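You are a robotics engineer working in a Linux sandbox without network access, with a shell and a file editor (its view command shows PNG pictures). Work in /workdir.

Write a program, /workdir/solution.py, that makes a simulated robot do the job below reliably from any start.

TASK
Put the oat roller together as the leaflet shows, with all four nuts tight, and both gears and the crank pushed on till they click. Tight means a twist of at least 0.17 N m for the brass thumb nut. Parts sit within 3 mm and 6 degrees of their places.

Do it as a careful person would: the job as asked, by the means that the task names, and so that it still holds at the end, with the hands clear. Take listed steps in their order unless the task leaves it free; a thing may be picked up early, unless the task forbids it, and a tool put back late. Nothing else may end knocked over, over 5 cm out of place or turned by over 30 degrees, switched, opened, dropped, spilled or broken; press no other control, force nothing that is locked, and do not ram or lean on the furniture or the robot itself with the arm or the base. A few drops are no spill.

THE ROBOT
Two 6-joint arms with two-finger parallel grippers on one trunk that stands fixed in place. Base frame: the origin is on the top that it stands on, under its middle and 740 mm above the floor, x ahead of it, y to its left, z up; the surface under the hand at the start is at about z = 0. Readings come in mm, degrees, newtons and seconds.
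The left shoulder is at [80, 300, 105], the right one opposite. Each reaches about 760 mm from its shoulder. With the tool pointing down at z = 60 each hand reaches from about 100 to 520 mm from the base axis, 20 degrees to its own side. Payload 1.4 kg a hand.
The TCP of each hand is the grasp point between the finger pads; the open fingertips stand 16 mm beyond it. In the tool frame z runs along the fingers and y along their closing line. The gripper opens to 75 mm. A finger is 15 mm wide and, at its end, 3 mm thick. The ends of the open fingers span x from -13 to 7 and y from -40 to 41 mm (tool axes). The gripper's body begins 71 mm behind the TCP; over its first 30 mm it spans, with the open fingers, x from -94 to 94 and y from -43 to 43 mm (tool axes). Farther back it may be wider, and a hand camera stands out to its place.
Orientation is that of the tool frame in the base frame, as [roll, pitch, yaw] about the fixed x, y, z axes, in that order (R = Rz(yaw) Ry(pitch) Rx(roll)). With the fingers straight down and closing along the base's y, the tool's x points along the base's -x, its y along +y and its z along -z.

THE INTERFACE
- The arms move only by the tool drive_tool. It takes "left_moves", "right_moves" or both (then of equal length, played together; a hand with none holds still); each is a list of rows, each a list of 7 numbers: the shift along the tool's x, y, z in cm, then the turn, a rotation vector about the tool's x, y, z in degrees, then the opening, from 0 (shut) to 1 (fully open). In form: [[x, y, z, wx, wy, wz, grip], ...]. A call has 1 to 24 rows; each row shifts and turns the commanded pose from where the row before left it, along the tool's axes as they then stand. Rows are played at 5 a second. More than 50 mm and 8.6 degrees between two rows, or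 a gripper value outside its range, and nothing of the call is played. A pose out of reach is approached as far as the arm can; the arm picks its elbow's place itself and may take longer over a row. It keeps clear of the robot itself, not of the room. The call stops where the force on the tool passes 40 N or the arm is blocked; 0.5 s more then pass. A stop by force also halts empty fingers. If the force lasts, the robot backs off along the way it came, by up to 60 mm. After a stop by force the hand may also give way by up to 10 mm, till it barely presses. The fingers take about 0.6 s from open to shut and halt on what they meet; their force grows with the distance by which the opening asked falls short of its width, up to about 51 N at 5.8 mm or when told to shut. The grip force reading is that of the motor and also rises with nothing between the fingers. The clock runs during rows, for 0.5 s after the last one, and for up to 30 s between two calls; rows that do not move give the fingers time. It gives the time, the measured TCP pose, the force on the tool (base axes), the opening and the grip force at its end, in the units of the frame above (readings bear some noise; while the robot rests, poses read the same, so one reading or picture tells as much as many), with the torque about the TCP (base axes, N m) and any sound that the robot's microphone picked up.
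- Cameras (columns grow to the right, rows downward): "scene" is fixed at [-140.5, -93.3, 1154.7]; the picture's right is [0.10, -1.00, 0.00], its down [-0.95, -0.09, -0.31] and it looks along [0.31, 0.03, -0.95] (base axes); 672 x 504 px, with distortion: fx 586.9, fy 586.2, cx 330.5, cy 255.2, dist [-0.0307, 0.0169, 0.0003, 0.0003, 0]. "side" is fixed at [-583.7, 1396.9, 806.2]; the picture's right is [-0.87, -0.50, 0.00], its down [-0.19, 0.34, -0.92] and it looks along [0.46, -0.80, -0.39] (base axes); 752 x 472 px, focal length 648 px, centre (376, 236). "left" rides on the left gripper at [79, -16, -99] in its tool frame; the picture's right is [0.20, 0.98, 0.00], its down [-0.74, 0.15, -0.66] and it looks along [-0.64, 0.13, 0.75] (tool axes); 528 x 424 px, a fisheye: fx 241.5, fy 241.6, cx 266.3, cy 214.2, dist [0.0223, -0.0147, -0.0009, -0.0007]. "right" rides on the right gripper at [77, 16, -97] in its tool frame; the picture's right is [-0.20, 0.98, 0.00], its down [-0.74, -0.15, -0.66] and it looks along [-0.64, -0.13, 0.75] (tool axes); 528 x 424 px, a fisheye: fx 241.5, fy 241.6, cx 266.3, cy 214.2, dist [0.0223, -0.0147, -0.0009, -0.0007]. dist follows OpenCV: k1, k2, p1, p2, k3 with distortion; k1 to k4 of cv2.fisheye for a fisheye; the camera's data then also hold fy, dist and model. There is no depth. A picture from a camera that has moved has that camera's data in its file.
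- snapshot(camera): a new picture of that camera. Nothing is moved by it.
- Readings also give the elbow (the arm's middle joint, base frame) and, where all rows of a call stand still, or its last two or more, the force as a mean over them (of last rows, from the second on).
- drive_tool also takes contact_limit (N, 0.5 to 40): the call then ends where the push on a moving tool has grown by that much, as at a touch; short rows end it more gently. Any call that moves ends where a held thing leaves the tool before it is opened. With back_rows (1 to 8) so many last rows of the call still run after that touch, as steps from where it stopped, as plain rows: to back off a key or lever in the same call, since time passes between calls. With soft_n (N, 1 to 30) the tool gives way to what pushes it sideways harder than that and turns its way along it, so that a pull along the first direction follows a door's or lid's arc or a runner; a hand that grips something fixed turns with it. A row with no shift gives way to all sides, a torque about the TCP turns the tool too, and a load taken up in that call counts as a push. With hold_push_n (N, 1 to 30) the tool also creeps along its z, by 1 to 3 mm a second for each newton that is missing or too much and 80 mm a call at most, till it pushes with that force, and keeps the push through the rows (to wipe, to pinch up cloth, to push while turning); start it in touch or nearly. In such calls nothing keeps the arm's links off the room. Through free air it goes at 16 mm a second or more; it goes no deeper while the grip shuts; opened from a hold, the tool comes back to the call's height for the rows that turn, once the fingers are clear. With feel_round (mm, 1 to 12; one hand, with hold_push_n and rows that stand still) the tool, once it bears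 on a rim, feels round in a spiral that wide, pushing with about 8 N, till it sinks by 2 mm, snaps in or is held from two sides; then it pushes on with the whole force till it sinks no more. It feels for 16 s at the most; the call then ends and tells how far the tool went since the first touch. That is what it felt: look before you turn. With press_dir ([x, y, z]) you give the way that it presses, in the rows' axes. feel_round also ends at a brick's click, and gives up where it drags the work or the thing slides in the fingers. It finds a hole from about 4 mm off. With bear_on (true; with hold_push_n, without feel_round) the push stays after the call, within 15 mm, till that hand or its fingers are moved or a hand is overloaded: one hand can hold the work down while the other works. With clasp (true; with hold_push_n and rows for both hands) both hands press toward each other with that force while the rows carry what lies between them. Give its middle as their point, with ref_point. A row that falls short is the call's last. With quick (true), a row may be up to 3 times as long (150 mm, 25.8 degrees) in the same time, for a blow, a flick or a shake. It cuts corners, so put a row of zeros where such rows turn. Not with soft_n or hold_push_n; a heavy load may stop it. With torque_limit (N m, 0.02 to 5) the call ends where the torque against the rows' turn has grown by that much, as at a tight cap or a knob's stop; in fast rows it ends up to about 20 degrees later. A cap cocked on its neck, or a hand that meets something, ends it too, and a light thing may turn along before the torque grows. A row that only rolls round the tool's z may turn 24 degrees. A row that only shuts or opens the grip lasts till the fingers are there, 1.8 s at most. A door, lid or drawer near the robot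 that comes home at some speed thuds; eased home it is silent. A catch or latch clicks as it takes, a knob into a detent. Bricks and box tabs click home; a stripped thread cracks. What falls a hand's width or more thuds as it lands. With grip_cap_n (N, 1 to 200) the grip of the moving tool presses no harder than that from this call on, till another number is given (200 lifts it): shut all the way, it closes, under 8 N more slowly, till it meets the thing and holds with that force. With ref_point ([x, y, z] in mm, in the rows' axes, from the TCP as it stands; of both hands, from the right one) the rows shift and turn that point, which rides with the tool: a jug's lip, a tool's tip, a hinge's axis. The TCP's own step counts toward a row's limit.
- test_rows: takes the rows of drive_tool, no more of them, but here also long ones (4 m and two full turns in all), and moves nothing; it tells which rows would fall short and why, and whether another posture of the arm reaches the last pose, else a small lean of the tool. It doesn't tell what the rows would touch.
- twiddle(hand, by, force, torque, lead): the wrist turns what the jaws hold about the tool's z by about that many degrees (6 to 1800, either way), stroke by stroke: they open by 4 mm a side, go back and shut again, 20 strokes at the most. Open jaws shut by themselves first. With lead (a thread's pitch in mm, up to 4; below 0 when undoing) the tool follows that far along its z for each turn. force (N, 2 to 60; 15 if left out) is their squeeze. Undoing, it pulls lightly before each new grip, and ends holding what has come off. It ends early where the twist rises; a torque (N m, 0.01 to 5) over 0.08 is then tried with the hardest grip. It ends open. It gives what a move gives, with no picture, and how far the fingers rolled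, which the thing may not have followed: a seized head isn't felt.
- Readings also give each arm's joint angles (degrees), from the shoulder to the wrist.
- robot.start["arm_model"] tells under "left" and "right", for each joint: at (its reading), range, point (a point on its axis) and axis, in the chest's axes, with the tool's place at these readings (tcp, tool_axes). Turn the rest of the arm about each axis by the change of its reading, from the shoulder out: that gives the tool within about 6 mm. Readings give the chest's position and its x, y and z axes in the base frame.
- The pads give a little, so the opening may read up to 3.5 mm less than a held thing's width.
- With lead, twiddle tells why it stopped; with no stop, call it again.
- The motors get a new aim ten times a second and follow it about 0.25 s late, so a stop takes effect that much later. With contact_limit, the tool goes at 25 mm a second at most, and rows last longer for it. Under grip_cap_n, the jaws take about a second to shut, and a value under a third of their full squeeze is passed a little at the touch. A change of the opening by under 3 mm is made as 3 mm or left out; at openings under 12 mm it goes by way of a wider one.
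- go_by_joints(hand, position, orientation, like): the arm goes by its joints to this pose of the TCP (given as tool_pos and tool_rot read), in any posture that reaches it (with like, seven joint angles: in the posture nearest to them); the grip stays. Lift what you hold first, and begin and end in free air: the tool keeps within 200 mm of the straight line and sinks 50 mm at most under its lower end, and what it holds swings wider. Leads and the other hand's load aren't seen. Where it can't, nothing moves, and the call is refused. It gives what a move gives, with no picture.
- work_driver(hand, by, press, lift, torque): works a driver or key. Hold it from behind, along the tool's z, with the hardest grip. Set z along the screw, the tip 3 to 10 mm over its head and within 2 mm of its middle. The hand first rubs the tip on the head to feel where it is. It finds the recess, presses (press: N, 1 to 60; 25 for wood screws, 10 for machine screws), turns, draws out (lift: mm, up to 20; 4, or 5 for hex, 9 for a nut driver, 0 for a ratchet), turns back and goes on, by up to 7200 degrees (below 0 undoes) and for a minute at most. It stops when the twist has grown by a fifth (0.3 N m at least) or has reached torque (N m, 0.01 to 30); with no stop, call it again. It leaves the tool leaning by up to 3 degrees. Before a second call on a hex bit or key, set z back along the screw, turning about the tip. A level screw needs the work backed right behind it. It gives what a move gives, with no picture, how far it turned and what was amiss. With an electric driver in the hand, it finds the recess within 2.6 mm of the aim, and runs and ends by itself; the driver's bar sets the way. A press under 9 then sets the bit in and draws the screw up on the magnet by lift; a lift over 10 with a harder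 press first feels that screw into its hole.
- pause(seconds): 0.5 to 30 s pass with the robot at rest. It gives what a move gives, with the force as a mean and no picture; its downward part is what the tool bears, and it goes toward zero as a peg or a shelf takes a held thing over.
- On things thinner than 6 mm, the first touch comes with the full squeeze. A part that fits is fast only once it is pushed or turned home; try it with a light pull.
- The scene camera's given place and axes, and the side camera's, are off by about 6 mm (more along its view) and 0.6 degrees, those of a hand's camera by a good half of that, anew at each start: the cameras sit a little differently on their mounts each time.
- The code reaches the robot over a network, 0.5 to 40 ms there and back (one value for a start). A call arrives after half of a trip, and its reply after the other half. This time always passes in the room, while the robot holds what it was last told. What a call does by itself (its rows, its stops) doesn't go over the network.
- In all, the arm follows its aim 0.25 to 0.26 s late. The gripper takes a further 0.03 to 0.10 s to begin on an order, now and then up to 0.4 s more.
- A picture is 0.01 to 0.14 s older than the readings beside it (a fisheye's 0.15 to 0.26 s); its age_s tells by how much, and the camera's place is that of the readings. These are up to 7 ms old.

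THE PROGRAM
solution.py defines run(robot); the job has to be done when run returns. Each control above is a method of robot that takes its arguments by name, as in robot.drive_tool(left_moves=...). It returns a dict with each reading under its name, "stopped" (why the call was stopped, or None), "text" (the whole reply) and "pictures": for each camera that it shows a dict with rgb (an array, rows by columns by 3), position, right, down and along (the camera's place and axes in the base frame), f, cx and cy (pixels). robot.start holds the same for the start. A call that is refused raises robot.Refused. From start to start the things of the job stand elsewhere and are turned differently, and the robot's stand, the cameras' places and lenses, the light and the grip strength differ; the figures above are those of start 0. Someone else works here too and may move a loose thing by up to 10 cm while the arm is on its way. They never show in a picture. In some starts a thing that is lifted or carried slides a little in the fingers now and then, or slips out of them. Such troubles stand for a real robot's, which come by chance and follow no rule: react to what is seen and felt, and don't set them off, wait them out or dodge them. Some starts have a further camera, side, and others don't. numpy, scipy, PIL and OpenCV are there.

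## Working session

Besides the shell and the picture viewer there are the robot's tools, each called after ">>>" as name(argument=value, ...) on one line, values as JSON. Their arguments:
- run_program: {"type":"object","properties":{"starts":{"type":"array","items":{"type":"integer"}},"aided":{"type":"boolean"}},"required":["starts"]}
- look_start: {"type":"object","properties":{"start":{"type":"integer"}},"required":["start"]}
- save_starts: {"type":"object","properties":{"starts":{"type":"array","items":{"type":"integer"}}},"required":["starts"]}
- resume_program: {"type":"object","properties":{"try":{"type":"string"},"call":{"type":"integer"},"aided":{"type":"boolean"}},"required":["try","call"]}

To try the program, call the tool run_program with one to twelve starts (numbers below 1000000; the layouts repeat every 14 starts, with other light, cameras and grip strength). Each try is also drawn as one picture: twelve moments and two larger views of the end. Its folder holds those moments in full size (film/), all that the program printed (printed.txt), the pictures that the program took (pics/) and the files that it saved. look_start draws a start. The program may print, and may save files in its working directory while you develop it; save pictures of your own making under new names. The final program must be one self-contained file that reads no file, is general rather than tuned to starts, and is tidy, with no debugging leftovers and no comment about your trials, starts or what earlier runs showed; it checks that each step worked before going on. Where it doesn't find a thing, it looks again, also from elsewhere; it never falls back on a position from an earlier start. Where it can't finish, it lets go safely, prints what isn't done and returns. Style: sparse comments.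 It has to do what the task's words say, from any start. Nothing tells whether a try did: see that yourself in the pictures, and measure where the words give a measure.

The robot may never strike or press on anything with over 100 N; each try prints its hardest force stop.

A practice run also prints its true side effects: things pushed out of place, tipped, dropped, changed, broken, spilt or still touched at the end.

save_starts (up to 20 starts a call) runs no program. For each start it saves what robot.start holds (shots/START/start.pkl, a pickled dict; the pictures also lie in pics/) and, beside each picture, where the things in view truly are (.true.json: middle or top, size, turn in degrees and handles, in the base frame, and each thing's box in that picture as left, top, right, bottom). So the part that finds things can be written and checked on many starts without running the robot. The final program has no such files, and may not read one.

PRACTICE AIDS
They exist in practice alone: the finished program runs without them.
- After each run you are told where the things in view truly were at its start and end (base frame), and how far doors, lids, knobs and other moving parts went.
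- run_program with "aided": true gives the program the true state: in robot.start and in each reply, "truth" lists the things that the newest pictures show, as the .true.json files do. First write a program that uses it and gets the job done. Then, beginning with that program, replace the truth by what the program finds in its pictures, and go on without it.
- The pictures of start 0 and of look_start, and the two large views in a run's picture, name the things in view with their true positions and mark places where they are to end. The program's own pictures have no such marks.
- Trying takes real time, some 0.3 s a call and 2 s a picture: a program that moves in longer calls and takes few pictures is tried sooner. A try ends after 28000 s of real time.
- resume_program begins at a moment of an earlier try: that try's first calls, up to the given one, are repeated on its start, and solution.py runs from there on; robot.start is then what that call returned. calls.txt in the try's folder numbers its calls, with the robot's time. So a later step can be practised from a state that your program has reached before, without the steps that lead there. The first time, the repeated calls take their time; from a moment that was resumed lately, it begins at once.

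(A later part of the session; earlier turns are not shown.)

```bash
cd /workdir; cat src/i_a_scout.py src/k_haul.py
```

```text
# ---------------------------------------------------------------- keeping track of things

LOOKOUTS = (((-15, 75, 82, 60, 110), (5, 60, -50)), ((15, 45, 82, 60, 110), (35, -20)), ((-15, 75, 82, 120, -110), (110, 50, -10)))


def flat_axes(thing):
    return pose(thing.pose[:3, :3].T, thing.shape.middle)


class Scout:
    def __init__(self, robot):
        self.robot, self.world = robot, World()
        self.arms = [Arm(robot, self.world, side) for side in ('left', 'right')]
        self.scene = FixedEye(self.world, robot.start['pictures']['scene'])
        self.base, self.table, self.tried, self.reserved = self.world.of('base')[0], None, None, []

    def loose(self, *kinds):
        """The parts that still lie about, of some kinds or of all."""
        return [t for t in self.world.of(*(kinds or SEATS)) if t.parent is None and not t.lost]

    def park(self, arm, avoid=None):
        """Puts an arm up out of the way, and clear of the spheres `avoid`."""
        parked, room = np.abs(arm.target[1:] - PARKED).max() < 2, Room(arm)

        def space(yaw):
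            C, r = arm_balls(arm, np.r_[yaw, PARKED])
            if room.ball_gaps(np.r_[yaw, PARKED][None]).min() < 15:
                return -np.inf
            return 0 if avoid is None else min((cdist(C, avoid[0]) - r[:, None] - avoid[1])[5:].min(), 70)

        yaw = max([arm.target[0]] * int(parked) + [-15, -40, 10, -65, 35, -90], key=space)
        if not parked or yaw != arm.target[0]:
            arm.travel(np.r_[yaw, PARKED])

    def go(self, arm, q, grip=None):
        for other in self.arms:
            if other is not arm:
                self.park(other, arm_balls(arm, q))
        arm.travel(q, grip)

    def shoot(self, eye):
        if eye is self.scene:
            shot = Shot(self.world, eye, self.robot.snapshot(camera='scene')['pictures']['scene'])
            self.world.observe(eye, shot.view)
            scene_log(self, shot)  #D
        else:
            shot = Shot(self.world, eye, eye.picture())
            eye.look(shot.view)
        return shot

    def find(self, things, shots, area, least=0.66):
        for thing in things:
            thing.lost = True
        Chart(self.world, [shot for shot in shots if shot.eye.settled], area).find(things, least)
        log('find', *['%s %s' % (t.kind, '--' if t.lost else '%s %d %.2f' % (np.round(t.pose[:2, 3]), yaw_of(t.pose), t.sure)) for t in things])  #D
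        return not any(thing.lost for thing in things)

    def survey(self):
        shots = [] if self.scene.settled else [Shot(self.world, self.scene, self.robot.start['pictures']['scene'])]
        for arm in self.arms:
            arm.follow([np.r_[arm.q[0], PARKED[:4], arm.q[5]], np.r_[-45, PARKED]], 42)
        shots.append(self.shoot(self.scene))
        self.scene.settled = True
        self.find(self.world.things, shots, EVERYWHERE, 0.88)
        for thing in self.world.known:
            self.world.tie(thing, self.scene)
        self.search(self.world.things, shots)
        corners = [apply(t.pose, t.shape.hull) for t in self.world.things] + [FOOT_PLATES, [(-48, 0, 0)]]
        self.table = ConvexHull(np.vstack(corners)[:, :2]).equations
        for thing in self.world.of(*TWO_WAYS):
            if thing.sure < 0.2:
                self.refind(thing, shots)

    def search(self, things, shots):
        """Looks over the whole table, from more and more places, until these things are found."""
        for posture, yaws in LOOKOUTS:
            for arm, yaw in product(self.arms, yaws):
                q = np.r_[yaw, posture]
                if Room(arm, alone=True).ball_gaps(q[None]).min() > 15:
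                    self.go(arm, q, 75)
                    shots.append(self.shoot(arm))
            if self.find(things, shots, EVERYWHERE):
                return
        raise Trouble('not found: ' + ', '.join(thing.kind for thing in things if thing.lost))

    def vantage(self, spot, distance, shun=None):
        """Brings a hand's camera to where it sees a spot well, from another side than `shun`; returns the arm."""
        views = (rz(np.arange(0, 360, 30.0))[:, None] @ ry(np.arange(12, 70, 14.0)) @ rx(180)).reshape(-1, 4, 4)
        views = (views[:, None] @ rz(np.arange(0, 360, 45.0))).reshape(-1, 4, 4)
        cost = 4 * (1 + views[:, 2, 2]) + (0 if shun is None else 4 * np.maximum(views[:, :3, 2] @ unit(spot - shun) - 0.6, 0))
        found = []
        for arm in self.arms:
            G = shift(*spot) @ views @ shift(z=-distance) @ rx(-15) @ inv(arm.mount)
            Q = arm.joints_for(G, False)[0]
            total, i = Room(arm, alone=True).best(G[:, None], cost + np.abs(Q - arm.q).sum(1) / 300 + 9 * (G[:, 2, 3] < 105), 110, 200)
            if i is not None:
                found.append((total, arm, Q[i]))
        if not found:
            raise Trouble('a place cannot be looked at')
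        _, arm, q = min(found, key=lambda f: f[0])
        self.go(arm, q, 75)
        return arm

    def refind(self, thing, shots=()):
        """Looks for a thing round its last place, and then everywhere."""
        spot, shun, shots = thing.middle, None, list(shots)
        things = [thing, *self.world.of(*ROLLERS)] if thing.kind == 'cradle' else [thing]
        area = spot[:2] - 240, spot[:2] + 240
        if not shots:
            shots.append(self.shoot(self.scene))
            self.find(things, shots, area, 0.8)
        for _ in range(2):
            arm = self.vantage(spot if thing.lost else thing.middle, 300 if thing.lost else 230, shun)
            shun, thing.lost = arm.camera[:3, 3], True
            shots.append(self.shoot(arm))
            if self.find(things, shots, area) and thing.sure > 0.15:
                return
        if thing.lost:
            self.search(things, shots)

    def review(self):
        """Finds anew what is lost, or no longer shows where it was."""
        view, gone = self.shoot(self.scene).view, [t for t in self.world.things if t.lost]
        for thing in self.loose() + [self.base]:
            if thing.match is not None:
                gone += [thing] * (thing.match < min(0.3, thing.shown - 0.2))
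                thing.shown = thing.match
        for thing in gone:
            log('GONE', thing.kind, thing.lost, thing.match, np.round(thing.middle))  #D
            if any(t.parent is thing for t in self.world.things):
                self.world.widen(self.scene, view, thing, [spread((0, 0, k / 3), (k, k, 0)) for k in (6, 15, 40)], flat_axes(thing))
            else:
                self.refind(thing)

    def sight(self, arm, thing):
        arm.look()
        free = thing.kind not in ROUND
        self.world.widen(arm, arm.view, thing, [spread((0, 0, free * k / 1.5), (k, k, 0)) for k in (4, 11)], flat_axes(thing))
        if (thing.match or 0) < 0.38:
            thing.lost = not any(t.parent is thing for t in self.world.things)
            raise Trouble('the %s is not where it was' % thing.kind)


# ---------------------------------------------------------------- bringing the base to where it can be worked on

SWING = 170.0
XS, YS, YAWS = np.arange(-40, 810, 10.0), np.arange(-760, 770, 10.0), np.arange(0, 360, 6.0)
RELAY_COST = 1.5
AWKWARD = ('box', *CLICKING)


def spin(v, angle):
    c, s = np.cos(angle), np.sin(angle)
    return np.stack([c * v[..., 0] - s * v[..., 1], s * v[..., 0] + c * v[..., 1]], -1)


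def trail(stud, step, pieces=4):
    """How the base (x, y, yaw in radians, from where it stood) swings behind a stud that is drawn along a step."""
    states, yaw = [], np.zeros(stud.shape[:-1])
    for k in range(pieces):
        lever = unit(spin(stud, yaw))
        yaw = yaw + (lever[..., 0] * step[..., 1] - lever[..., 1] * step[..., 0]) / pieces / SWING
        states.append(np.concatenate([stud + step * (k + 1) / pieces - spin(stud, yaw), yaw[..., None]], -1))
    return np.stack(states, -2)


STROKES = np.array([(stud, length * spin(unit(stud), np.radians(angle))) for stud in STUDS
                    for angle in range(-100, 101, 25) for length in (45, 80, 120)])
TRAILS = trail(STROKES[:, 0], STROKES[:, 1])


def flat_pose(state):
    return moved(rz(np.degrees(state[..., 2])), state * [1, 1, 0])


def flat_state(T):
    return np.r_[T[:2, 3], np.radians(yaw_of(T))]


def onward(state, move):
    return np.concatenate([state[..., :2] + spin(move, state[..., 2]), state[..., 2:] + move[..., 2:]], -1)


def cell(state):
    return (np.round(np.degrees(state[..., 2]) / 6).astype(int) % len(YAWS),
            *(np.clip(np.round((state[..., k] - ticks[0]) / 10).astype(int), 0, len(ticks) - 1) for k, ticks in enumerate((XS, YS))))


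def contacts(outlines, margin):
    """For each yaw and place of the base, one bit for each outline that it comes near."""
    ring = margin * spin(np.array([1.0, 0]), np.arange(8) * np.pi / 4)
    plate = (np.array(list(product((-85, 85), (-72, 72))))[:, None] + ring).reshape(-1, 2)
    bits = np.zeros((len(YAWS), len(XS), len(YS)), np.int32)
    for k, outline in enumerate(outlines):
        outline = outline[ConvexHull(outline[:, :2]).vertices, :2] - (XS[0], YS[0])
        for layer, yaw in zip(bits, np.radians(YAWS)):
            P = np.round(1.6 * (outline[:, None] + spin(plate, yaw)).reshape(-1, 2)[:, ::-1]).astype(np.int32)
            layer |= cv2.fillConvexPoly(np.zeros_like(layer), cv2.convexHull(P), 1 << k, shift=4)
    return bits


def outline(thing):
    return apply(thing.pose, thing.shape.hull)


def earlier(kind):
    return list(SEATS)[:list(SEATS).index(kind)]


def kit_of(kinds, T=np.eye(4)):
    return [(shape_of('base'), T)] + [(shape_of(kind), T @ seat.goal) for kind in kinds for seat in SEATS[kind]]


class Hauler(Mover):
    def seat_table(self, arm, kind):
        """The cost of seating a part, by the base's distance from an arm and its turn."""
        place, goals = SEATS[kind][0], SEATS[kind][0].goals(kind)[::2]
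        kit = np.vstack([apply(T, shape.skin[0]) for shape, T in kit_of(earlier(kind))])
        kit = kit[np.linalg.norm(kit - apply(place.goal, shape_of(kind).middle), axis=1) < 140]
        bases = np.array([shift(*arm.chain.foot[:2]) @ shift(r) for r in range(180, 661, 20)])[:, None] @ rz(np.arange(0, 360, 10.0))
        table, there = np.full(bases.shape[:2], 9.0), SimpleNamespace(push=place.push, out=bases[..., :3, :3] @ place.out, turns=place.turns)
        for grip, goal in product(grips_for(*self.world.of(kind)), goals):
            G, hand = goal @ grip.tool, hand_shape(round(grip.opening(2)), arm.chain.sign)
            path = place.paths(G)
            if G[2, 2] < -0.15 and all(hand_room(hand, T, kit) > 2 for T in path):
                cost = grip.cost + 0.6 * G[2, 1] ** 2 + strain(arm, bases[..., None, :, :] @ path[[0, 3, 4]]).max(-1)
                np.minimum(table, cost + place_costs(arm, there, goal, bases @ G), out=table)
        return table + 0.3 * beyond(table, 0, 3) ** 2 + 0.3 * maximum_filter(table, 3, mode=('nearest', 'wrap'))

    def awkwardness(self):
        """For each yaw and place of the base, what it would cost to put the kit together there."""
        yaw, P, parts = np.radians(YAWS)[:, None, None], np.dstack(np.meshgrid(XS, YS, indexing='ij')), np.inf
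        for arm in self.arms:
            d, r = P - arm.chain.foot[:2], reach_of(arm, P)
            turned = np.degrees(yaw - np.arctan2(d[..., 1], d[..., 0])) % 360
            at = np.clip(np.round((r - 180) / 20).astype(int), 0, 24), np.round(turned / 10).astype(int) % 36
            tables = [self.seat_table(arm, kind) for kind in AWKWARD]
            parts = np.minimum(parts, np.float32([table[at] + beyond(r, 320, 470) / 30 for table in tables]))
        cost = 0.6 * parts.sum(0)
        cost += (beyond(np.min([reach_of(arm, P) for arm in self.arms], 0), 0, 440) / 25) ** 2
        cost += (beyond(np.linalg.norm(P, axis=-1), 255, np.inf) / 25) ** 2
        tall = floor_map(apply(self.world.of('leaflet')[0].pose, shape_of('leaflet').skin[0]), [(*a.chain.foot[:2], 52) for a in self.arms])
        for ahead, room in ((0, 175), (150, 110), (220, 110)):
            cost += np.minimum((beyond(tall(P + spin(np.array([ahead, 0]), yaw)), room, np.inf) / 20) ** 2, 9)
        for thing in self.loose():
            cost += 0.6 * np.all([(reach_of(arm, thing.middle) > 640) | (reach_of(arm, P) > 520) for arm in self.arms], 0)
            arm = min(self.arms, key=lambda a: reach_of(a, thing.middle))
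            if reach_of(arm, thing.middle) > 560 or thing.kind in ROLLERS:
                lane = floor_map(np.linspace(arm.chain.foot, thing.middle, 200))
                cost += np.minimum((beyond(lane(P), 150, np.inf) / 40) ** 2, 3) * (reach_of(arm, thing.middle) > 480)
        for corner, side in product(product((-85, 85), (-72, 72)), self.table):
            cost[P @ side[:2] + spin(np.array(corner), yaw) @ side[:2] + side[2] > 25] = np.inf
        return cost

    def hindrance(self, state):
        """How much harder than is usual the awkward parts would be to fit, with the base at a state."""
        T, skip, total = flat_pose(state), [self.base] + self.loose(), 0
        for kind in ('black roller', *AWKWARD):
            rooms, grips = [Room(arm, skip, kit_of(earlier(kind), T), True, -1.0) for arm in self.arms], grips_for(*self.world.of(kind))
            costs = sorted(way.cost for room in rooms for way in place_choices(room, kind, SEATS[kind][0].on(T), grips).some(4))
            total += beyond(np.mean((costs + [9, 7])[:2]), 0, 4.5 if kind in CLICKING else 3)
            log('HINDRANCE', kind, state * [1, 1, 57.3], np.round(costs[:3], 1))  #D
        return total

    def settled_route(self, awkward, stuck, barred):
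        """A route for the base whose end has been tried out in detail; what is learnt goes into `awkward`."""
        for _ in range(12):
            route = self.base_route(awkward, stuck, barred)
            end = route[1][-1]
            if self.tried_ends[cell(end)]:
                break
            extra, turn = self.hindrance(end), (YAWS - np.degrees(end[2]) + 180) % 360 - 180
            apart = np.sqrt((turn[:, None, None] / 14) ** 2 + ((XS[:, None] - end[0]) / 45) ** 2 + ((YS - end[1]) / 45) ** 2)
            awkward += extra * np.exp(-apart ** 2)
            self.tried_ends |= apart < 0.3
            if extra < 0.6:
                break
        return route

    def base_route(self, awkward, stuck, barred):
        """The cheapest strokes for the base, the states that it passes, and the things that must make way."""
        free = [t for t in self.loose() if t.kind not in ROLLERS and t not in stuck and min(reach_of(a, t.middle) for a in self.arms) < 640]
        fixed = [outline(t) for t in self.world.known if t not in free and t is not self.base]
        fixed += [*np.split(FOOT_PLATES, 2), np.array(list(product((-100, 45), (-45, 45))))]
        blocked = (contacts(fixed, 8) > 0) | (awkward == np.inf)
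        touched, crowded = (contacts(list(map(outline, free)), margin) for margin in (6, 26))
        finish = awkward + 1.5 * (contacts(fixed, 26) > 0)
        hope = np.where(blocked, np.inf, finish).astype(np.float32)
        for _, (axis, step) in product(range(36), enumerate((0.13, 0.07, 0.07))):
            np.minimum(hope, np.minimum(np.roll(hope, 1, axis), np.roll(hope, -1, axis)) + np.float32(step), out=hope)
        start = flat_state(self.base.pose)
        states, cost, bits, strokes = start[None], np.zeros(1), np.zeros(1, np.int32), np.zeros((1, 0), int)
        best = np.inf, [], 0
        for depth in range(12):
            last = bits | crowded[cell(states)] * bool(depth)
            total = cost + RELAY_COST * np.bitwise_count(last) + np.minimum(finish[cell(states)], 1e4)
            if total.min() < best[0]:
                best = total.min(), strokes[total.argmin()], last[total.argmin()]
            passed = onward(states[:, None, None], TRAILS)
            ends = [states[:, None, :2] + spin(v, states[:, None, 2]) for v in (STROKES[:, 0], STROKES.sum(1))]
            effort = np.min([sum((beyond(reach_of(arm, end), 230, 520) / 70) ** 2 for end in ends) for arm in self.arms], 0)
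            allowed = (effort < 9) & ~blocked[cell(passed)].any(-1)
            if not depth:
                allowed[0, barred] = False
            i, k = np.nonzero(allowed)
            states, cost, strokes = passed[i, k, -1], cost[i] + 1 + effort[i, k], np.c_[strokes[i], k]
            bits = bits[i] | np.bitwise_or.reduce(touched[cell(passed[i, k])], -1)
            order = np.argsort(cost + RELAY_COST * np.bitwise_count(bits) + hope[cell(states)])
            order = order[np.sort(np.unique(np.ravel_multi_index([c[order] // 2 for c in cell(states)], hope.shape), return_index=True)[1])][:2500]
            states, cost, bits, strokes = states[order], cost[order], bits[order], strokes[order]
            if not len(order) or cost.min() + hope.min() > best[0]:
                break
        passed = [start]
        for k in best[1]:
            passed += list(onward(passed[-1], TRAILS[k]))
        log('ROUTE', round(best[0], 1), list(best[1]), 'from', start * [1, 1, 57.3], 'to', passed[-1] * [1, 1, 57.3], round(finish[cell(passed[-1])], 1), round(hope.min(), 1), [t.kind for k, t in enumerate(free) if best[2] >> k & 1])  #D
        return list(best[1]), passed, [t for k, t in enumerate(free) if best[2] >> k & 1]

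    def reserve(self, states):
        end = flat_pose(states[-1])
        self.reserved = [(*apply(flat_pose(state), (x, y, 0))[:2], 52) for state in states for x, y in product((-52, 0, 52), (-38, 38))]
        self.reserved += [(*apply(end, (x, 0, 0))[:2], r) for x, r in ((0, 135), (130, 55), (190, 55))]

    def haul_ways(self, stroke):
        base, (stud, step) = self.base, STROKES[stroke]
        grips = [g for g in grips_of('base') if np.allclose(g.centre[:2], stud)]
        force, ways = base.pose[:3, :3] @ np.r_[3.5 * unit(step), 10], []
        for arm in self.arms:
            ends = []
            for T in (base.pose, base.pose @ flat_pose(TRAILS[stroke, -1])):
                room, G = Room(arm, (base,), [(base.shape, T)], True), T @ np.array([g.tool for g in grips])[:, None]
                stretched = beyond(arm.joints_for(G, False)[0][..., 2], 72, np.inf) / 6
                ends.append(Choices(room, grips, pick_paths(G), (6, 4), wrench(arm, G, force) + stretched))
            ways += cheapest(*ends)
        return by_cost(ways)

    def haul(self, stroke, way):
        """Takes most of the base's weight at one stud and draws it along the table; True if it followed."""
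        base, arm, (stud, step) = self.base, way.arm, STROKES[stroke]
        self.grasp(base, way)
        arm.fingers(0)
        if not 1.5 < arm.opening < 8:
            raise Trouble('the grip on a stud failed')
        B, point, tool = base.pose, apply(inv(arm.hold.tool), arm.hold.centre), inv(base.pose) @ arm.pose
        start, push = apply(arm.pose, point), (point, B[:3, :3] @ np.r_[5 * unit(step), 19])
        way_points = moved(B @ flat_pose(TRAILS[stroke]) @ tool, 4 * UP)
        if arm.line(moved(B @ tool, 4 * UP), 3, trust=0, push=push):
            log('lift', arm.opening, apply(arm.pose, point) - start, arm.force, arm.torque, round(gap(arm.pose, B @ tool)[1], 1))  #D
            arm.follow(arm.joints_for(way_points)[0], 2 if reach_of(arm, start) > 540 else 7, trust=0, push=push)
        log('hauled', arm.opening, apply(arm.pose, point) - apply(way_points[-1], point), arm.force, arm.torque, round(gap(arm.pose, way_points[-1])[1], 1), arm.stopped)  #D
        T = B @ flat_pose(trail(stud, ((apply(arm.pose, point) - start) @ B[:3, :3])[:2])[-1])
        self.world.put(base, T, None, spread((0.05, 0.05, 2 + np.linalg.norm(step) / 20), (2, 2, 0.1)), shift(*stud))
        arm.line(T @ tool, 3, trust=0)
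        arm.fingers(arm.hold.opening(way.spare))
        arm.resync()
        arm.retreat(42)
        self.sight(arm, base)
        log('after', flat_state(T) * [1, 1, 57.3], flat_state(base.pose) * [1, 1, 57.3], base.match, 'planned', flat_state(B @ flat_pose(TRAILS[stroke, -1])) * [1, 1, 57.3], 'stud', stud, 'step', step)  #D
        return np.linalg.norm(apply(base.pose, arm.hold.centre) - start) > 14

    def bring_base(self):
        awkward, stuck, barred, hauls = self.awkwardness(), [], [], 0
        self.tried_ends = np.zeros(awkward.shape, bool)
        for _ in range(36):
            in_the_way = []
            try:
                self.review()
                strokes, states, in_the_way = self.settled_route(awkward, stuck, barred)
                if not strokes or hauls > 13:
                    break
                self.reserve(states)
                if in_the_way:
                    in_the_way.sort(key=lambda t: np.linalg.norm(t.middle - self.base.middle))
                    self.put_aside(in_the_way[0])
                    continue
                barred.append(strokes[0])
                for way in self.haul_ways(strokes[0])[:1]:
                    barred, hauls = [] if self.haul(strokes[0], way) else barred, hauls + 1
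            except Trouble as trouble:
                stuck += [t for t in in_the_way[:1] if not t.lost]
                self.recover(trouble)
        self.reserve([flat_state(self.base.pose)])

    def recover(self, trouble):
        """Frees the hands after a step went wrong."""
        log('TROUBLE', repr(trouble), traceback.format_exc() if not isinstance(trouble, Trouble) else '')  #D
        if self.tried:
            self.tried.cost, self.tried = self.tried.cost + 0.8, None
        for arm in self.arms:
            arm.resync()
            if arm.held:
                self.put_back(arm)
            elif arm.pose[2, 3] < 230:
                if arm.grip < arm.opening - 1:
                    arm.fingers(arm.opening + 10)
                arm.retreat(30)

    def put_back(self, arm):
        thing, place = arm.held, arm.place
        if place and place.left(thing.pose) < place.entry + 8 and gap(place.at(place.left(thing.pose)), thing.pose)[0] < 12:
            arm.line(place.at(place.entry + 16 - place.left(thing.pose), arm.pose), 4, trust=0)
        self.check_hold(arm, 2)
        grip, room = Grip(inv(thing.rel), arm.hold.centre, arm.hold.width, 0), Room(arm, alone=True, slack=2.5)
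        if place_choices(room, thing.kind, Place(thing.stood), [grip]).some(1):
            return self.set_down(arm, thing.stood)
        found = self.best_stop(thing, [SimpleNamespace(arm=arm, grip=grip, cost=0)])
        if not found:
            raise Trouble('there is no room for the %s' % thing.kind)
        self.set_down(arm, found[1])
```

```bash
cd /workdir; cat lg.sh; W=210 sh lg.sh 025_start45 750 840 | cut -c1-230 | head -120
```

```text
# lg.sh RUN FROM TO [all]: compact log between two call numbers
awk -v a=$2 -v b=$3 '$1 ~ /^[0-9]+$/ && $1>=a && $1<=b {$2=""; print}' runs/$1/log.txt | { if [ -z "$4" ]; then grep -vE "  look|  scene|settle|  ! .\"stopped in"; else cat; fi; } | sed -E 's/([0-9]\.[0-9]{2})[0-9]+/\1/g; s/stopped in row [0-9]+ \([a-z]+ hand\)://; s/the force on the tool changed.*/CONTACT/' | cut -c1-${W:-200}
750  TRUTH base [382. -82.] -161 nut[ 38.2 -42.8 119. ]-62 nut[-39.4 42.1 119. ]173 nut[-39.6 -41.4 119. ]110
750  STEP OK nut clock 1409.8
750  CHECKPOINT white call 750
751  TRUTH differs ['lid [ 600. -564.]', 'brass gear [ 102. -506.]', 'white gear [ 424. -619.]', 'crank [ 318. -769.]']
751  FETCH white gear [3.9] [2.5, 2.5, 3.1]
751  PICK white gear right [ 411. -612. -0.] tool z [ 0.22 0.13 -0.97] x [0.84 0.48 0.26] centre [0. 0. 9.] cost 0.37 3.95 6
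759  closed 34.0 for 35 rel [-0. 0.1 0.2 0.4 0.4 -0.3]
761  in hand [-0. -0.1 -0. -0.2 0.1 0.1] 0.56 F [-0.16 -0.04 -0.97] [ 0. -0.04 -0.03]
761  CARRY white gear 2.7 tool z [ 1. 0.06 -0.07]
764  in hand [-0.1 2. -0.1 -1. -0.1 -0.6] 0.54 F [-0.01 -0.57 -0.4 ] [ 0.01 -0.06 -0.01]
766  in hand [ 0.2 2. 0.3 -3.2 -0.7 4.6] 0.62 F [-1.28 -0.61 1.09] [ 0.01 -0.04 0. ]
768  in hand [ 0. 9.7 0.1 -4. -0.5 5. ] 0.62 F [-1.06 -1.57 1.06] [ 0.02 0.04 -0.01]
775  bite [0. 0.] left 11.9 of 12 F [-1.66 1.08 0.06] [-0.04 0.02 -0.02] off [ 0.3 -0.2 0.3 0.1 -0.4 11.9]  CONTACT
778  in hand [ 0.6 9.3 -0.3 -4.2 -0.5 5.4] 0.56 F [ 1.03 0.25 -1.47] [0.05 0.03 0.03]
782  bite [1.2 0. ] left 5.5 of 12 F [-3.33 -0.7 -1.36] [ 0.02 0.02 -0.01] off [ 0. -0.5 0.5 0.8 0.4 5.5] None
783  slide 0 F [-6.26 -1.9 0.35] [0.02 0.02 0.08] off [ 0.2 -0.5 0.6 1.4 0.9 5.1] None
784  push 6 F 10.6 [-10.5 -1.82 -2.31] [ 0.02 -0.04 0.02] off [-2.05 -2.83 0.38] 1.2 False
785  push 12 F 13.0 [-12.33 -4.03 -3.2 ] [-0.01 -0.02 -0.07] off [-1.66 -2.43 0.97] 0.9 False
786  ! ['heard: snap']
786  push 18 F 17.2 [-16.16 -5.85 -3.26] [ 0.01 0.01 -0.11] off [-0.73 -1.62 0.91] 0.8 True
790  inspect [0.52 0.48 0.47 0.48]
790  MISFIT white gear 0.60 [2.9 1. 0.7 0.8] [-0.3 -0.7 0.1 1. -0.2 2.9]
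794  inspect [0.71 0.58 0.64 0.67]
794  MISFIT white gear 0.68 [0.4 0.3 5.7 5.7] [ 3.4 4.6 -0. -0. 0.3 0.4]
794  MISFIT white gear 0.68 [0.4 0.3 5.7 5.7] [ 3.4 4.6 -0. -0. 0.3 0.4]
794  MISFIT white gear 0.68 [0.4 0.3 5.7 5.7] [ 3.4 4.6 -0. -0. 0.3 0.4]
795  TRUTH base [382. -82.] -161 whi[53.9 15.3 96. ]-91
795  STEP OK white gear clock 1485.5
796  TRUTH differs ['lid [ 600. -564.]', 'brass gear [ 102. -506.]', 'crank [ 318. -769.]']
796  FETCH brass gear [3.2] [2.5, 2.5, 2.6]
796  PICK brass gear right [ 89. -497. -0.] tool z [ 0.25 -0.07 -0.97] x [ 0.93 -0.25 0.26] centre [0. 0. 9.] cost 0.37 3.18 6
810  closed 25.7 for 27.5 rel [ 0.2 0.2 0.1 -0.4 0.1 -0.8]
812  in hand [-0.2 1.3 -0.1 -0.4 -0.1 -0.4] 0.63 F [-0.03 -0.45 -1.5 ] [-0.03 0.01 0.02]
812  CARRY brass gear 2.1 tool z [ 0.99 0.06 -0.14]
815  in hand [-0.5 1.5 -0.4 -0.8 -0.2 0.2] 0.52 F [-0.83 -0.02 0.73] [-0.02 -0.03 0. ]
817  in hand [-0.5 1.1 -0.4 -1. -0.2 0.8] 0.47 F [-0.67 -0.63 0.28] [ 0.02 -0.03 0. ]
824  bite [0. 0.] left 25.2 of 26 F [-1.87 2.38 0.67] [-0.03 0.03 -0.07] off [-0.1 -0.2 0.5 1.5 1.1 25.2]  CONTACT
827  in hand [-0.7 1.3 -0.5 -1.2 -0.3 1.1] 0.50 F [ 0.98 0.26 -0.96] [0.03 0.03 0.05]
830  bite [1.2 0. ] left 25.3 of 26 F [-1.98 1.71 1.47] [-0.03 0. -0.06] off [ 0.1 -0.4 0.2 1.5 1.6 25.3]  CONTACT
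833  in hand [-0.7 1.6 -0.6 -1.4 -0.3 1.5] 0.49 F [-0.14 0.02 0.88] [0. 0.01 0.02]
840  bite [-1.2 0. ] left 18.8 of 26 F [ 0.12 -2.58 0.03] [ 0.02 0.01 -0.02] off [ 0. -0.1 -0.1 2. -0.5 18.8] None
```

```bash
cd /workdir; W=210 sh lg.sh 025_start69 608 790 | cut -c1-230 | head -150
```

```text
608  TRUTH base [377. 43.] -166 nut[-38.3 -42. 119. ]-171 nut[ 40. -41.9 119. ]-85 nut[ 39.3 41.7 119. ]153
608  STEP OK nut clock 1186.7
608  CHECKPOINT white call 608
609  FETCH white gear [2.2, 4.9] [1.3, 1.6, 1.8]
609  PICK white gear right [ 329. -260. 0.] tool z [ 0. -0. -1.] x [-0. 1. -0.] centre [0. 0. 9.] cost 0.3 2.16 6
619  closed 33.3 for 35 rel [ 0.2 -0.2 0.1 -0.3 0.1 0.3]
621  in hand [-0. -1.6 0. -1.8 -0.1 3.2] 0.61 F [ 0.09 0.26 -1.72] [ 0.03 -0.05 -0.02]
621  CARRY white gear 1.8 tool z [0.98 0.21 0.02]
624  in hand [-0.4 0.4 0. -0.6 -0.3 2.3] 0.56 F [-0.07 -1.34 0.25] [ 0.01 -0.02 0.01]
626  in hand [-7.2 -0.6 -0.1 0.3 -1.3 0.6] 0.59 F [-0.55 0.08 -2.17] [ 0.01 -0.01 -0.02]
628  in hand [-7.7 -0.7 -0.1 0.4 -1.4 0.5] 0.64 F [-0.53 1.22 2.27] [-0.15 0.2 -0.08]
628  TROUBLE Trouble('a pose is out of reach')
630  in hand [-7.8 -0.3 -0.1 0.6 -1.4 0.3] 0.57 F [ 1.08 1.52 -1.46] [-0.05 0.03 -0.06]
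630  CARRY white gear 0.9 tool z [ 0.13 0.03 -0.99]
634  in hand [-7.8 0.7 -0.2 0.3 -1.5 0.3] 0.55 F [0.3 0.11 1.14] [-0.01 -0.01 0.02]
640  FETCH white gear [2.2, 4.9] [1.4, 1.8, 1.9]
640  PICK white gear right [ 329. -259. 0.] tool z [ 0. -0. -1.] x [ 0.26 -0.97 0. ] centre [0. 0. 7.5] cost 0.0 2.25 6
647  closed 33.4 for 35 rel [ 0.1 -0.1 -0.2 -0.3 0.4 -0.1]
649  in hand [-0.2 -1.3 -0. 0.2 0. 0.1] 0.52 F [-0.08 -0.12 -1.77] [ 0.01 -0.01 -0.04]
649  CARRY white gear 1.8 tool z [0.98 0.22 0.02]
652  in hand [-0.6 -1.1 0. 0.2 0. -0. ] 0.53 F [ 0. -1.41 0.94] [-0.07 0.02 -0.04]
654  in hand [-0.5 -0.3 -0. -0.7 -0. 0.7] 0.57 F [-0.63 -1.35 0.8 ] [-0.01 0.01 0.01]
658  bite [0. 0.] left 4.3 of 12 F [-1.09 -1.16 0.27] [ 0.05 0. -0.01] off [ 0.1 -0.5 -0. 1.4 -0. 4.3] None
659  push 6 F 5.3 [-4.96 -2.25 1.28] [-0.03 0.07 0.05] off [ 0.55 -1.66 -0.37] 0.4 False
660  push 12 F 8.3 [-7.65 -3.77 0.64] [0.02 0.11 0.17] off [ 1.17 -2. 0.08] 0.6 False
661  push 18 F 11.5 [-10.96 -3.59 -3.34] [ 0.11 -0.03 0.18] off [ 1.69 -2.34 0.44] 0.7 False
662  push 24 F 16.8 [-16.5 -3.34 -2.48] [ 0.05 -0.02 0.15] off [ 2.6 -2.79 0.69] 0.8 False
663  push 30 F 17.3 [-17.49 -1.05 -5.09] [ 0.07 -0.03 -0.11] off [ 3.1 -3.21 0.94] 0.9 False
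667  inspect [0.57 0.51 0.52 0.53]
667  MISFIT white gear 0.54 [0.4 0.2 1.3 1.3] [-0.6 1.1 -0. 0.2 -0. 0.4]
670  inspect [0.8 0.75 0.75 0.77]
670  MISFIT white gear 0.77 [-0.4 0.2 0.3 0.3] [-0.2 -0.2 -0. -0.2 -0.1 -0.4]
670  MISFIT white gear 0.77 [-0.4 0.2 0.3 0.3] [-0.2 -0.2 -0. -0.2 -0.1 -0.4]
670  MISFIT white gear 0.77 [-0.4 0.2 0.3 0.3] [-0.2 -0.2 -0. -0.2 -0.1 -0.4]
670  POISE right 1.07 [ 0.92 0.37 -0.15] [-0.97 -0.23 0. ]
675  push 8 F 1.1 [-0.85 -1.22 -0.2 ] [ 0. -0.06 -0.01] off [1.13 0.62 2.27] 0.4 False
676  push 16 F 6.1 [-6.18 -0.35 -1.01] [ 0.03 -0.04 -0.05] off [2.25 0.47 2.39] 0.8 False
677  push 24 F 13.0 [-12.97 -1.54 -2.46] [ 0.03 -0.1 -0.04] off [2.93 0.29 2.9 ] 1.0 False
678  push 32 F 18.0 [-17.65 -3.64 -0.94] [-0.03 -0.15 -0.01] off [3.33 0.19 2.91] 1.1 False
679  push 40 F 26.6 [-25.7 -7. -1.16] [ 0.01 -0.17 0.05] off [ 4.13 -0.02 2.93] 1.1 False
680  push 48 F 29.5 [-28.4 -8.26 -2.68] [ 0.04 -0.15 0.05] off [ 4.66 -0.16 3.26] 1.2 False
683  inspect [0.56 0.52 0.53 0.54]
683  MISFIT white gear 0.52 [-0.7 0.5 0.8 0.8] [ 0.8 0. 0. -0.1 0.5 -0.7]
686  inspect [0.73 0.72 0.73 0.76]
686  MISFIT white gear 0.75 [0.9 1.6 5.3 5.3] [ 3.3 4. -0. 1.2 1.1 0.9]
686  MISFIT white gear 0.75 [0.9 1.6 5.3 5.3] [ 3.3 4. -0. 1.2 1.1 0.9]
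686  MISFIT white gear 0.75 [0.9 1.6 5.3 5.3] [ 3.3 4. -0. 1.2 1.1 0.9]
686  POISE right 1.14 [ 0.92 0.37 -0.15] [-0.97 -0.23 0. ]
691  push 8 F 2.0 [-1.64 -1.58 -1.07] [ 0.03 -0.01 -0.04] off [1.62 1.01 2.6 ] 0.8 False
692  push 16 F 6.4 [-6.32 -1.02 0.17] [-0.01 -0.01 -0.02] off [2.5 0.92 2.53] 0.9 False
693  push 24 F 14.7 [-14.02 -4.78 -2.37] [ 0.08 -0.13 0.07] off [3.15 1.16 3. ] 1.0 False
694  push 32 F 18.6 [-17.85 -5.52 -2.13] [ 0.04 -0.09 0.03] off [3.63 1.08 2.97] 1.1 False
695  push 40 F 24.3 [-23.91 -4.32 -5.51] [ 0.02 -0.16 -0.02] off [4.43 0.57 3.45] 1.0 False
696  push 48 F 28.9 [-27.83 -7.72 -2.07] [ 0.01 -0.12 0.04] off [6.27 0.4 3.49] 1.2 False
699  inspect [0.58 0.52 0.5 0.51]
699  MISFIT white gear 0.55 [-1.2 0.5 1.1 1.1] [ 1.1 0.1 0. -0.1 0.5 -1.2]
699  MISFIT white gear 0.55 [-1.2 0.5 1.1 1.1] [ 1.1 0.1 0. -0.1 0.5 -1.2]
699  MISFIT white gear 0.55 [-1.2 0.5 1.1 1.1] [ 1.1 0.1 0. -0.1 0.5 -1.2]
700  TRUTH base [378. 43.] -166 whi[53.6 16.5 96. ]90
700  STEP OK white gear clock 1362.9
701  FETCH brass gear [3.3] [1.9, 2.0, 2.3]
701  PICK brass gear right [ 561. -211. 0.] tool z [ 0.25 0.07 -0.97] x [-0.93 -0.25 -0.26] centre [0. 0. 9.] cost 0.37 3.31 6
708  closed 25.8 for 27.5 rel [-0. -0.3 0. -0.3 0.1 -0.9]
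710  in hand [ 0. -1.3 -0. 0.5 0.1 0. ] 0.64 F [-0.51 -0.54 -0.51] [0. 0.01 0. ]
710  CARRY brass gear 2.1 tool z [ 0.87 0.49 -0.07]
713  in hand [ 0.3 0.3 -0.2 -0.1 0.2 0.4] 0.64 F [-0.16 -1.1 1.08] [ 0.03 -0.01 -0.02]
715  in hand [ 1.4 -2.7 -1.4 1.1 0.6 -0.2] 0.61 F [-0.6 -0.33 0.1 ] [-0.01 0.02 -0.03]
719  bite [0. 0.] left 17.9 of 26 F [-0.66 -0.58 -1.02] [ 0.03 0. -0.01] off [ 0.1 0.1 0.1 0.4 0. 17.9] None
720  slide 0 F [-1.15 -1.07 0.61] [ 0.03 0.01 -0.01] off [ 0.1 0.1 -0. 0.3 0. 2.5] None
721  push 6 F 6.0 [-5.54 -2.69 -0.05] [0. 0.05 0. ] off [-0.08 -0.51 0.03] 0.2 False
722  push 12 F 10.0 [-9.55 -2.92 -2.03] [ 0.07 0.12 -0.02] off [ 0.82 -0.62 0.05] 0.1 False
723  push 18 F 13.7 [-13.06 -4.19 -1.6 ] [0.04 0.14 0.03] off [ 1.37 -0.57 -0.13] 0.5 False
724  push 24 F 18.3 [-18.14 -2.97 -0.28] [-0.06 0.27 -0.04] off [ 2.44 -1.05 0.15] 0.5 False
725  push 30 F 21.1 [-20.85 -3.69 -2.03] [ 0.02 0.19 -0.04] off [ 3.48 -1.11 0.14] 0.7 False
729  inspect [0.66 0.55 0.54 0.57]
729  MISFIT brass gear 0.62 [0.1 0.2 0.4 0.4] [-0.4 0. 0. -0. 0.2 0.1]
729  MISFIT brass gear 0.62 [0.1 0.2 0.4 0.4] [-0.4 0. 0. -0. 0.2 0.1]
729  MISFIT brass gear 0.62 [0.1 0.2 0.4 0.4] [-0.4 0. 0. -0. 0.2 0.1]
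729  POISE right 1.23 [ 0.91 0.38 -0.15] [-0.97 -0.24 0. ]
733  push 8 F 3.5 [-3.76 0.78 -1.71] [ 0.05 -0.03 -0.04] off [ 1.04 -0.2 1.44] 0.8 False
734  push 16 F 12.5 [-11.85 -4.16 -0.02] [ 0.07 -0.06 -0.01] off [ 2.18 -0.36 1.38] 0.7 False
735  push 24 F 18.9 [-18.44 -3.99 -0.85] [ 0.06 -0.14 -0.03] off [ 3.1 -0.5 1.85] 1.0 False
736  push 32 F 22.2 [-21.86 -4.17 -4.44] [ 0.12 -0.2 -0.08] off [ 3.79 -0.6 2.07] 1.2 False
737  push 40 F 26.0 [-25.2 -6.53 -1.7 ] [ 0.06 -0.13 -0.02] off [5.59 1.55 2.15] 1.4 False
738  push 48 F 23.9 [-23.85 -3.31 -3.29] [ 0.01 -0.15 0.01] off [7.49 3.9 2.68] 2.0 False
741  inspect [0.57 0.56 0.55 0.52]
741  MISFIT brass gear 0.54 [0.6 0.4 0.8 0.8] [-0.4 0.7 0. 0.2 -0.4 0.6]
744  inspect [0.99 0.96 0.96 0.96]
744  MISFIT brass gear 0.96 [0. 1.4 1.5 1.5] [-1.2 -0.8 -0. -1.3 -0.4 0. ]
744  MISFIT brass gear 0.96 [0. 1.4 1.5 1.5] [-1.2 -0.8 -0. -1.3 -0.4 0. ]
744  MISFIT brass gear 0.96 [0. 1.4 1.5 1.5] [-1.2 -0.8 -0. -1.3 -0.4 0. ]
744  POISE right 1.24 [ 0.91 0.4 -0.05] [-0.98 -0.21 0. ]
749  push 8 F 2.5 [-2.29 -1.33 1.11] [-0.04 -0.02 0.04] off [ 1.36 -0.67 1.12] 0.7 False
750  push 16 F 7.7 [-8. 0.5 -1.33] [ 0.01 -0.08 -0.05] off [ 2.44 -0.95 1.45] 0.7 False
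751  push 24 F 14.5 [-14.72 -0.64 -2.24] [ 0.05 -0.14 -0.05] off [ 3.35 -1.26 2.02] 0.6 False
752  push 32 F 20.9 [-20.98 -2.1 -2.23] [ 0.07 -0.11 -0.09] off [ 4.55 -1.59 1.92] 0.8 False
753  push 40 F 25.7 [-25.39 -4.05 -3.15] [ 0.09 -0.19 -0.08] off [ 5.19 -2.15 2.18] 1.0 False
754  push 48 F 25.1 [-25.03 -2.97 -1.22] [ 0. -0.12 -0.03] off [7.92 1.72 2.06] 1.0 False
757  inspect [0.69 0.62 0.68 0.57]
757  MISFIT brass gear 0.66 [0.2 0.1 0.3 0.3] [-0.1 0.3 0. 0.1 -0.1 0.2]
757  MISFIT brass gear 0.66 [0.2 0.1 0.3 0.3] [-0.1 0.3 0. 0.1 -0.1 0.2]
757  MISFIT brass gear 0.66 [0.2 0.1 0.3 0.3] [-0.1 0.3 0. 0.1 -0.1 0.2]
758  TRUTH base [383. 49.] -170 bra[ 53.1 -15.5 96. ]90
758  STEP OK brass gear clock 1471.2
758  CHECKPOINT crank call 758
759  FETCH crank [] [3.6, 3.8, 3.8]
759  DRAW crank [ 766. -436. 11.] 719 [[0.31, 0.92, -0.25], [0.36, 0.13, 0.92], [0.88, -0.37, -0.29]] [43.85 0.67 9.26] [-68.74 13.24 -0. ] 1.4 5.0
765  over [0.45 0.14 6.24] [-6.03 1.28 0.66] [-10.83 73.99 42.03 -7.29 102.62 78.84] None
766  pressed [-1.36 -0.18 -5.76] [-1.64 0.3 4.86] None
767  drawn [-69.67 13.28 -5.35] [ 4.94 -0.83 3.23] None
769  after [-68. 14.24 -0. ] 0.71
769  DRAW crank [ 698. -422. 11.] 649 [[-0.01, 0.77, -0.64], [0.56, 0.53, 0.64], [0.83, -0.35, -0.44]] [43.55 0.71 9.26] [-34.37 6.6 -0. ] 0.9 5.0
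774  over [0.46 0.31 5.91] [-4.95 0.13 0.02] [ -9.29 56.07 65.12 -3.52 103.02 51.24] None
775  pressed [-6.03 -0.81 -7.06] [-3.46 0.29 4.31] None
776  drawn [-38.9 6.03 -7.29] [ 1.85 -0.85 3.06] None
778  after [-34.01 7.06 0.01] 0.64
778  DRAW crank [ 664. -414. 11.] 614 [[-0.54, 0.36, -0.76], [0.34, 0.92, 0.2], [0.77, -0.15, -0.62]] [42.95 0.87 8.73] [-34.39 6.5 -0. ] 0.7 5.0
783  over [-0.24 0.72 5.02] [-2.35 0.34 -0.45] [-9.86 55.59 55.14 18.63 91.93 15.36] None
784  pressed [-6.28 1.42 -7.9 ] [ 0.85 -0.27 2.25] None
785  drawn [-39.61 7.35 -8.26] [ 5.2 -0.76 2.14] None
787  after [-37.51 6.46 0.01] 0.67
787  DRAW crank [ 626. -407. 11.] 576 [[-0.66, -0.02, -0.75], [-0.02, 1.0, -0.0], [0.75, 0.02, -0.66]] [43.46 0.69 7.18] [-34.4 6.48 -0. ] 0.6 5.0
```

```bash
cd /workdir; ls runs/025_start69 | head -30; grep -n "heard" runs/025_start*/log.txt | cut -c1-150; cat src/z_dev.py
```

```text
calls.txt
ck_crank.pkl
ck_nut.pkl
ck_white.pkl
film
film.png
log.txt
ov
pics
printed.txt
solution.py
runs/025_start45/log.txt:744:786 3046    ! ['heard: snap']
runs/025_start45/log.txt:786:844 3214    ! ['heard: snap']
runs/025_start45/log.txt:833:897 3368    ! ['heard: snap']
runs/025_start65/log.txt:809:875 3410    ! ['heard: snap']
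runs/025_start69/log.txt:224:242 738    ! ['heard: thud', 'stopped in row 7 (left hand): the held thing left the tool; the commanded pose is now the m
runs/025_start69/log.txt:792:846 3454    ! ['heard: snap']


import pickle, time, os, traceback
np.set_printoptions(suppress=True, linewidth=250, precision=2, legacy='1.25')
LOG = None
T0 = time.time()


def log(*a):
    global LOG
    LOG = LOG or open('log.txt', 'w')
    print('%d %.0f' % (Counter.n, time.time() - T0), *a, file=LOG, flush=True)


class Counter:
    n, pics, truth = 0, 0, {}

    def __init__(self, robot):
        self.robot, self.start, self.Refused = robot, robot.start, robot.Refused

    def __getattr__(self, name):
        def call(**kw):
            r = getattr(self.robot, name)(**kw)
            Counter.n += 1
            Counter.last = {**getattr(Counter, 'last', {}), 'truth': None, **r}
            return r
        return call


def note(self, reply):
    odd = [l for l in reply.get('text', '').split('\n') if l and not l.startswith(('left_', 'right_', 'chest', 'clock', 'picture', 'stops so far')) and 'joints allow' not in l]
    if odd and 'pictures' in reply and not reply['pictures']: log('   !', odd)


def drawn(self, tracks, before):
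    log('  look', self.side, 'pic%d' % Counter.n, np.round(gap(before, self.camera), 1), ' '.join('%s%.0f' % (getattr(t.thing, 'kind', 'F')[:3], t.quality * 100) for t in tracks))
    os.makedirs('ov', exist_ok=True)
    im = cv2.resize((255 * (self.view.rgb[..., ::-1] / 255) ** 0.7).astype(np.uint8), None, fx=2, fy=2, interpolation=cv2.INTER_CUBIC)
    for t in tracks:
        for p in t.uv: im[int(np.clip(2 * p[1] + 1, 0, 847)), int(np.clip(2 * p[0] + 1, 0, 1055))] = (0, 255, 0) if t.quality > 0.38 else (0, 0, 255)
    cv2.imwrite('ov/%d.jpg' % Counter.n, im, [1, 92])


Arm.note, Arm.drawn = note, drawn


class Saver(pickle.Pickler):
    def persistent_id(self, o):
        if isinstance(o, Counter): return 'robot'
        if isinstance(o, View): return 'none'
        if isinstance(o, type) and globals().get(o.__name__) is o and o.__module__ == Job.__module__: return 'class ' + o.__name__
        if isinstance(o, Shape): return 'shape ' + next(k for k in list(COUNT) + list(ROLLERS) if shape_of(k) is o)


class Loader(pickle.Unpickler):
    def persistent_load(self, k):
        return self.robot if k == 'robot' else None if k == 'none' else globals()[k[6:]] if k.startswith('class') else shape_of(k[6:])


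def checkpoint(job, name):
    log('CHECKPOINT', name, 'call', Counter.n)
    with open('ck_%s.pkl' % name, 'wb') as f: Saver(f).dump((job, Counter.n))


def restore(path, robot):
    l = Loader(open(path, 'rb')); l.robot = robot
    job, Counter.n = l.load()
    return job


import glob, json


def scene_log(job, shot):
    log('  scene', ' '.join('%s%s' % (t.kind[:3], '--' if t.match is None else '%.0f' % (100 * t.match)) for t in job.world.known if t.kind != 'leaflet'))
    r = Counter.last
    if r.get('truth') and job.table is not None:
        errs = []
        for k, T in true_world(r['truth']):
            if k != 'cradle' and T[2, 3] < 26 and not any(gap(t.pose, T)[0] < 14 for t in job.world.of(k)):
                if np.abs(apply(inv(job.base.pose), T[:3, 3])[:2]).max() > 90: errs.append('%s %s' % (k, np.round(T[:2, 3])))
        if errs: log('  TRUTH differs', errs)


Chart.tried = lambda *a: None


def show_truth(job, *names):
    r = job.robot.snapshot(camera='scene')
    if not r.get('truth'): return
    B = [T for k, T in true_world(r['truth']) if k == 'base']
    if not B: return log('TRUTH no base')
    B = inv(B[0])
    log('TRUTH base', inv(B)[:2, 3], round(yaw_of(inv(B))), *['%s%s%d' % (KIND[t['name']][:3], np.round(apply(B, t['centre']), 1), wrap(t['yaw'] + yaw_of(B))) for t in r['truth'] if KIND.get(t['name']) in names and np.abs(apply(B, t['centre'])[:2]).max() < 130])
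```

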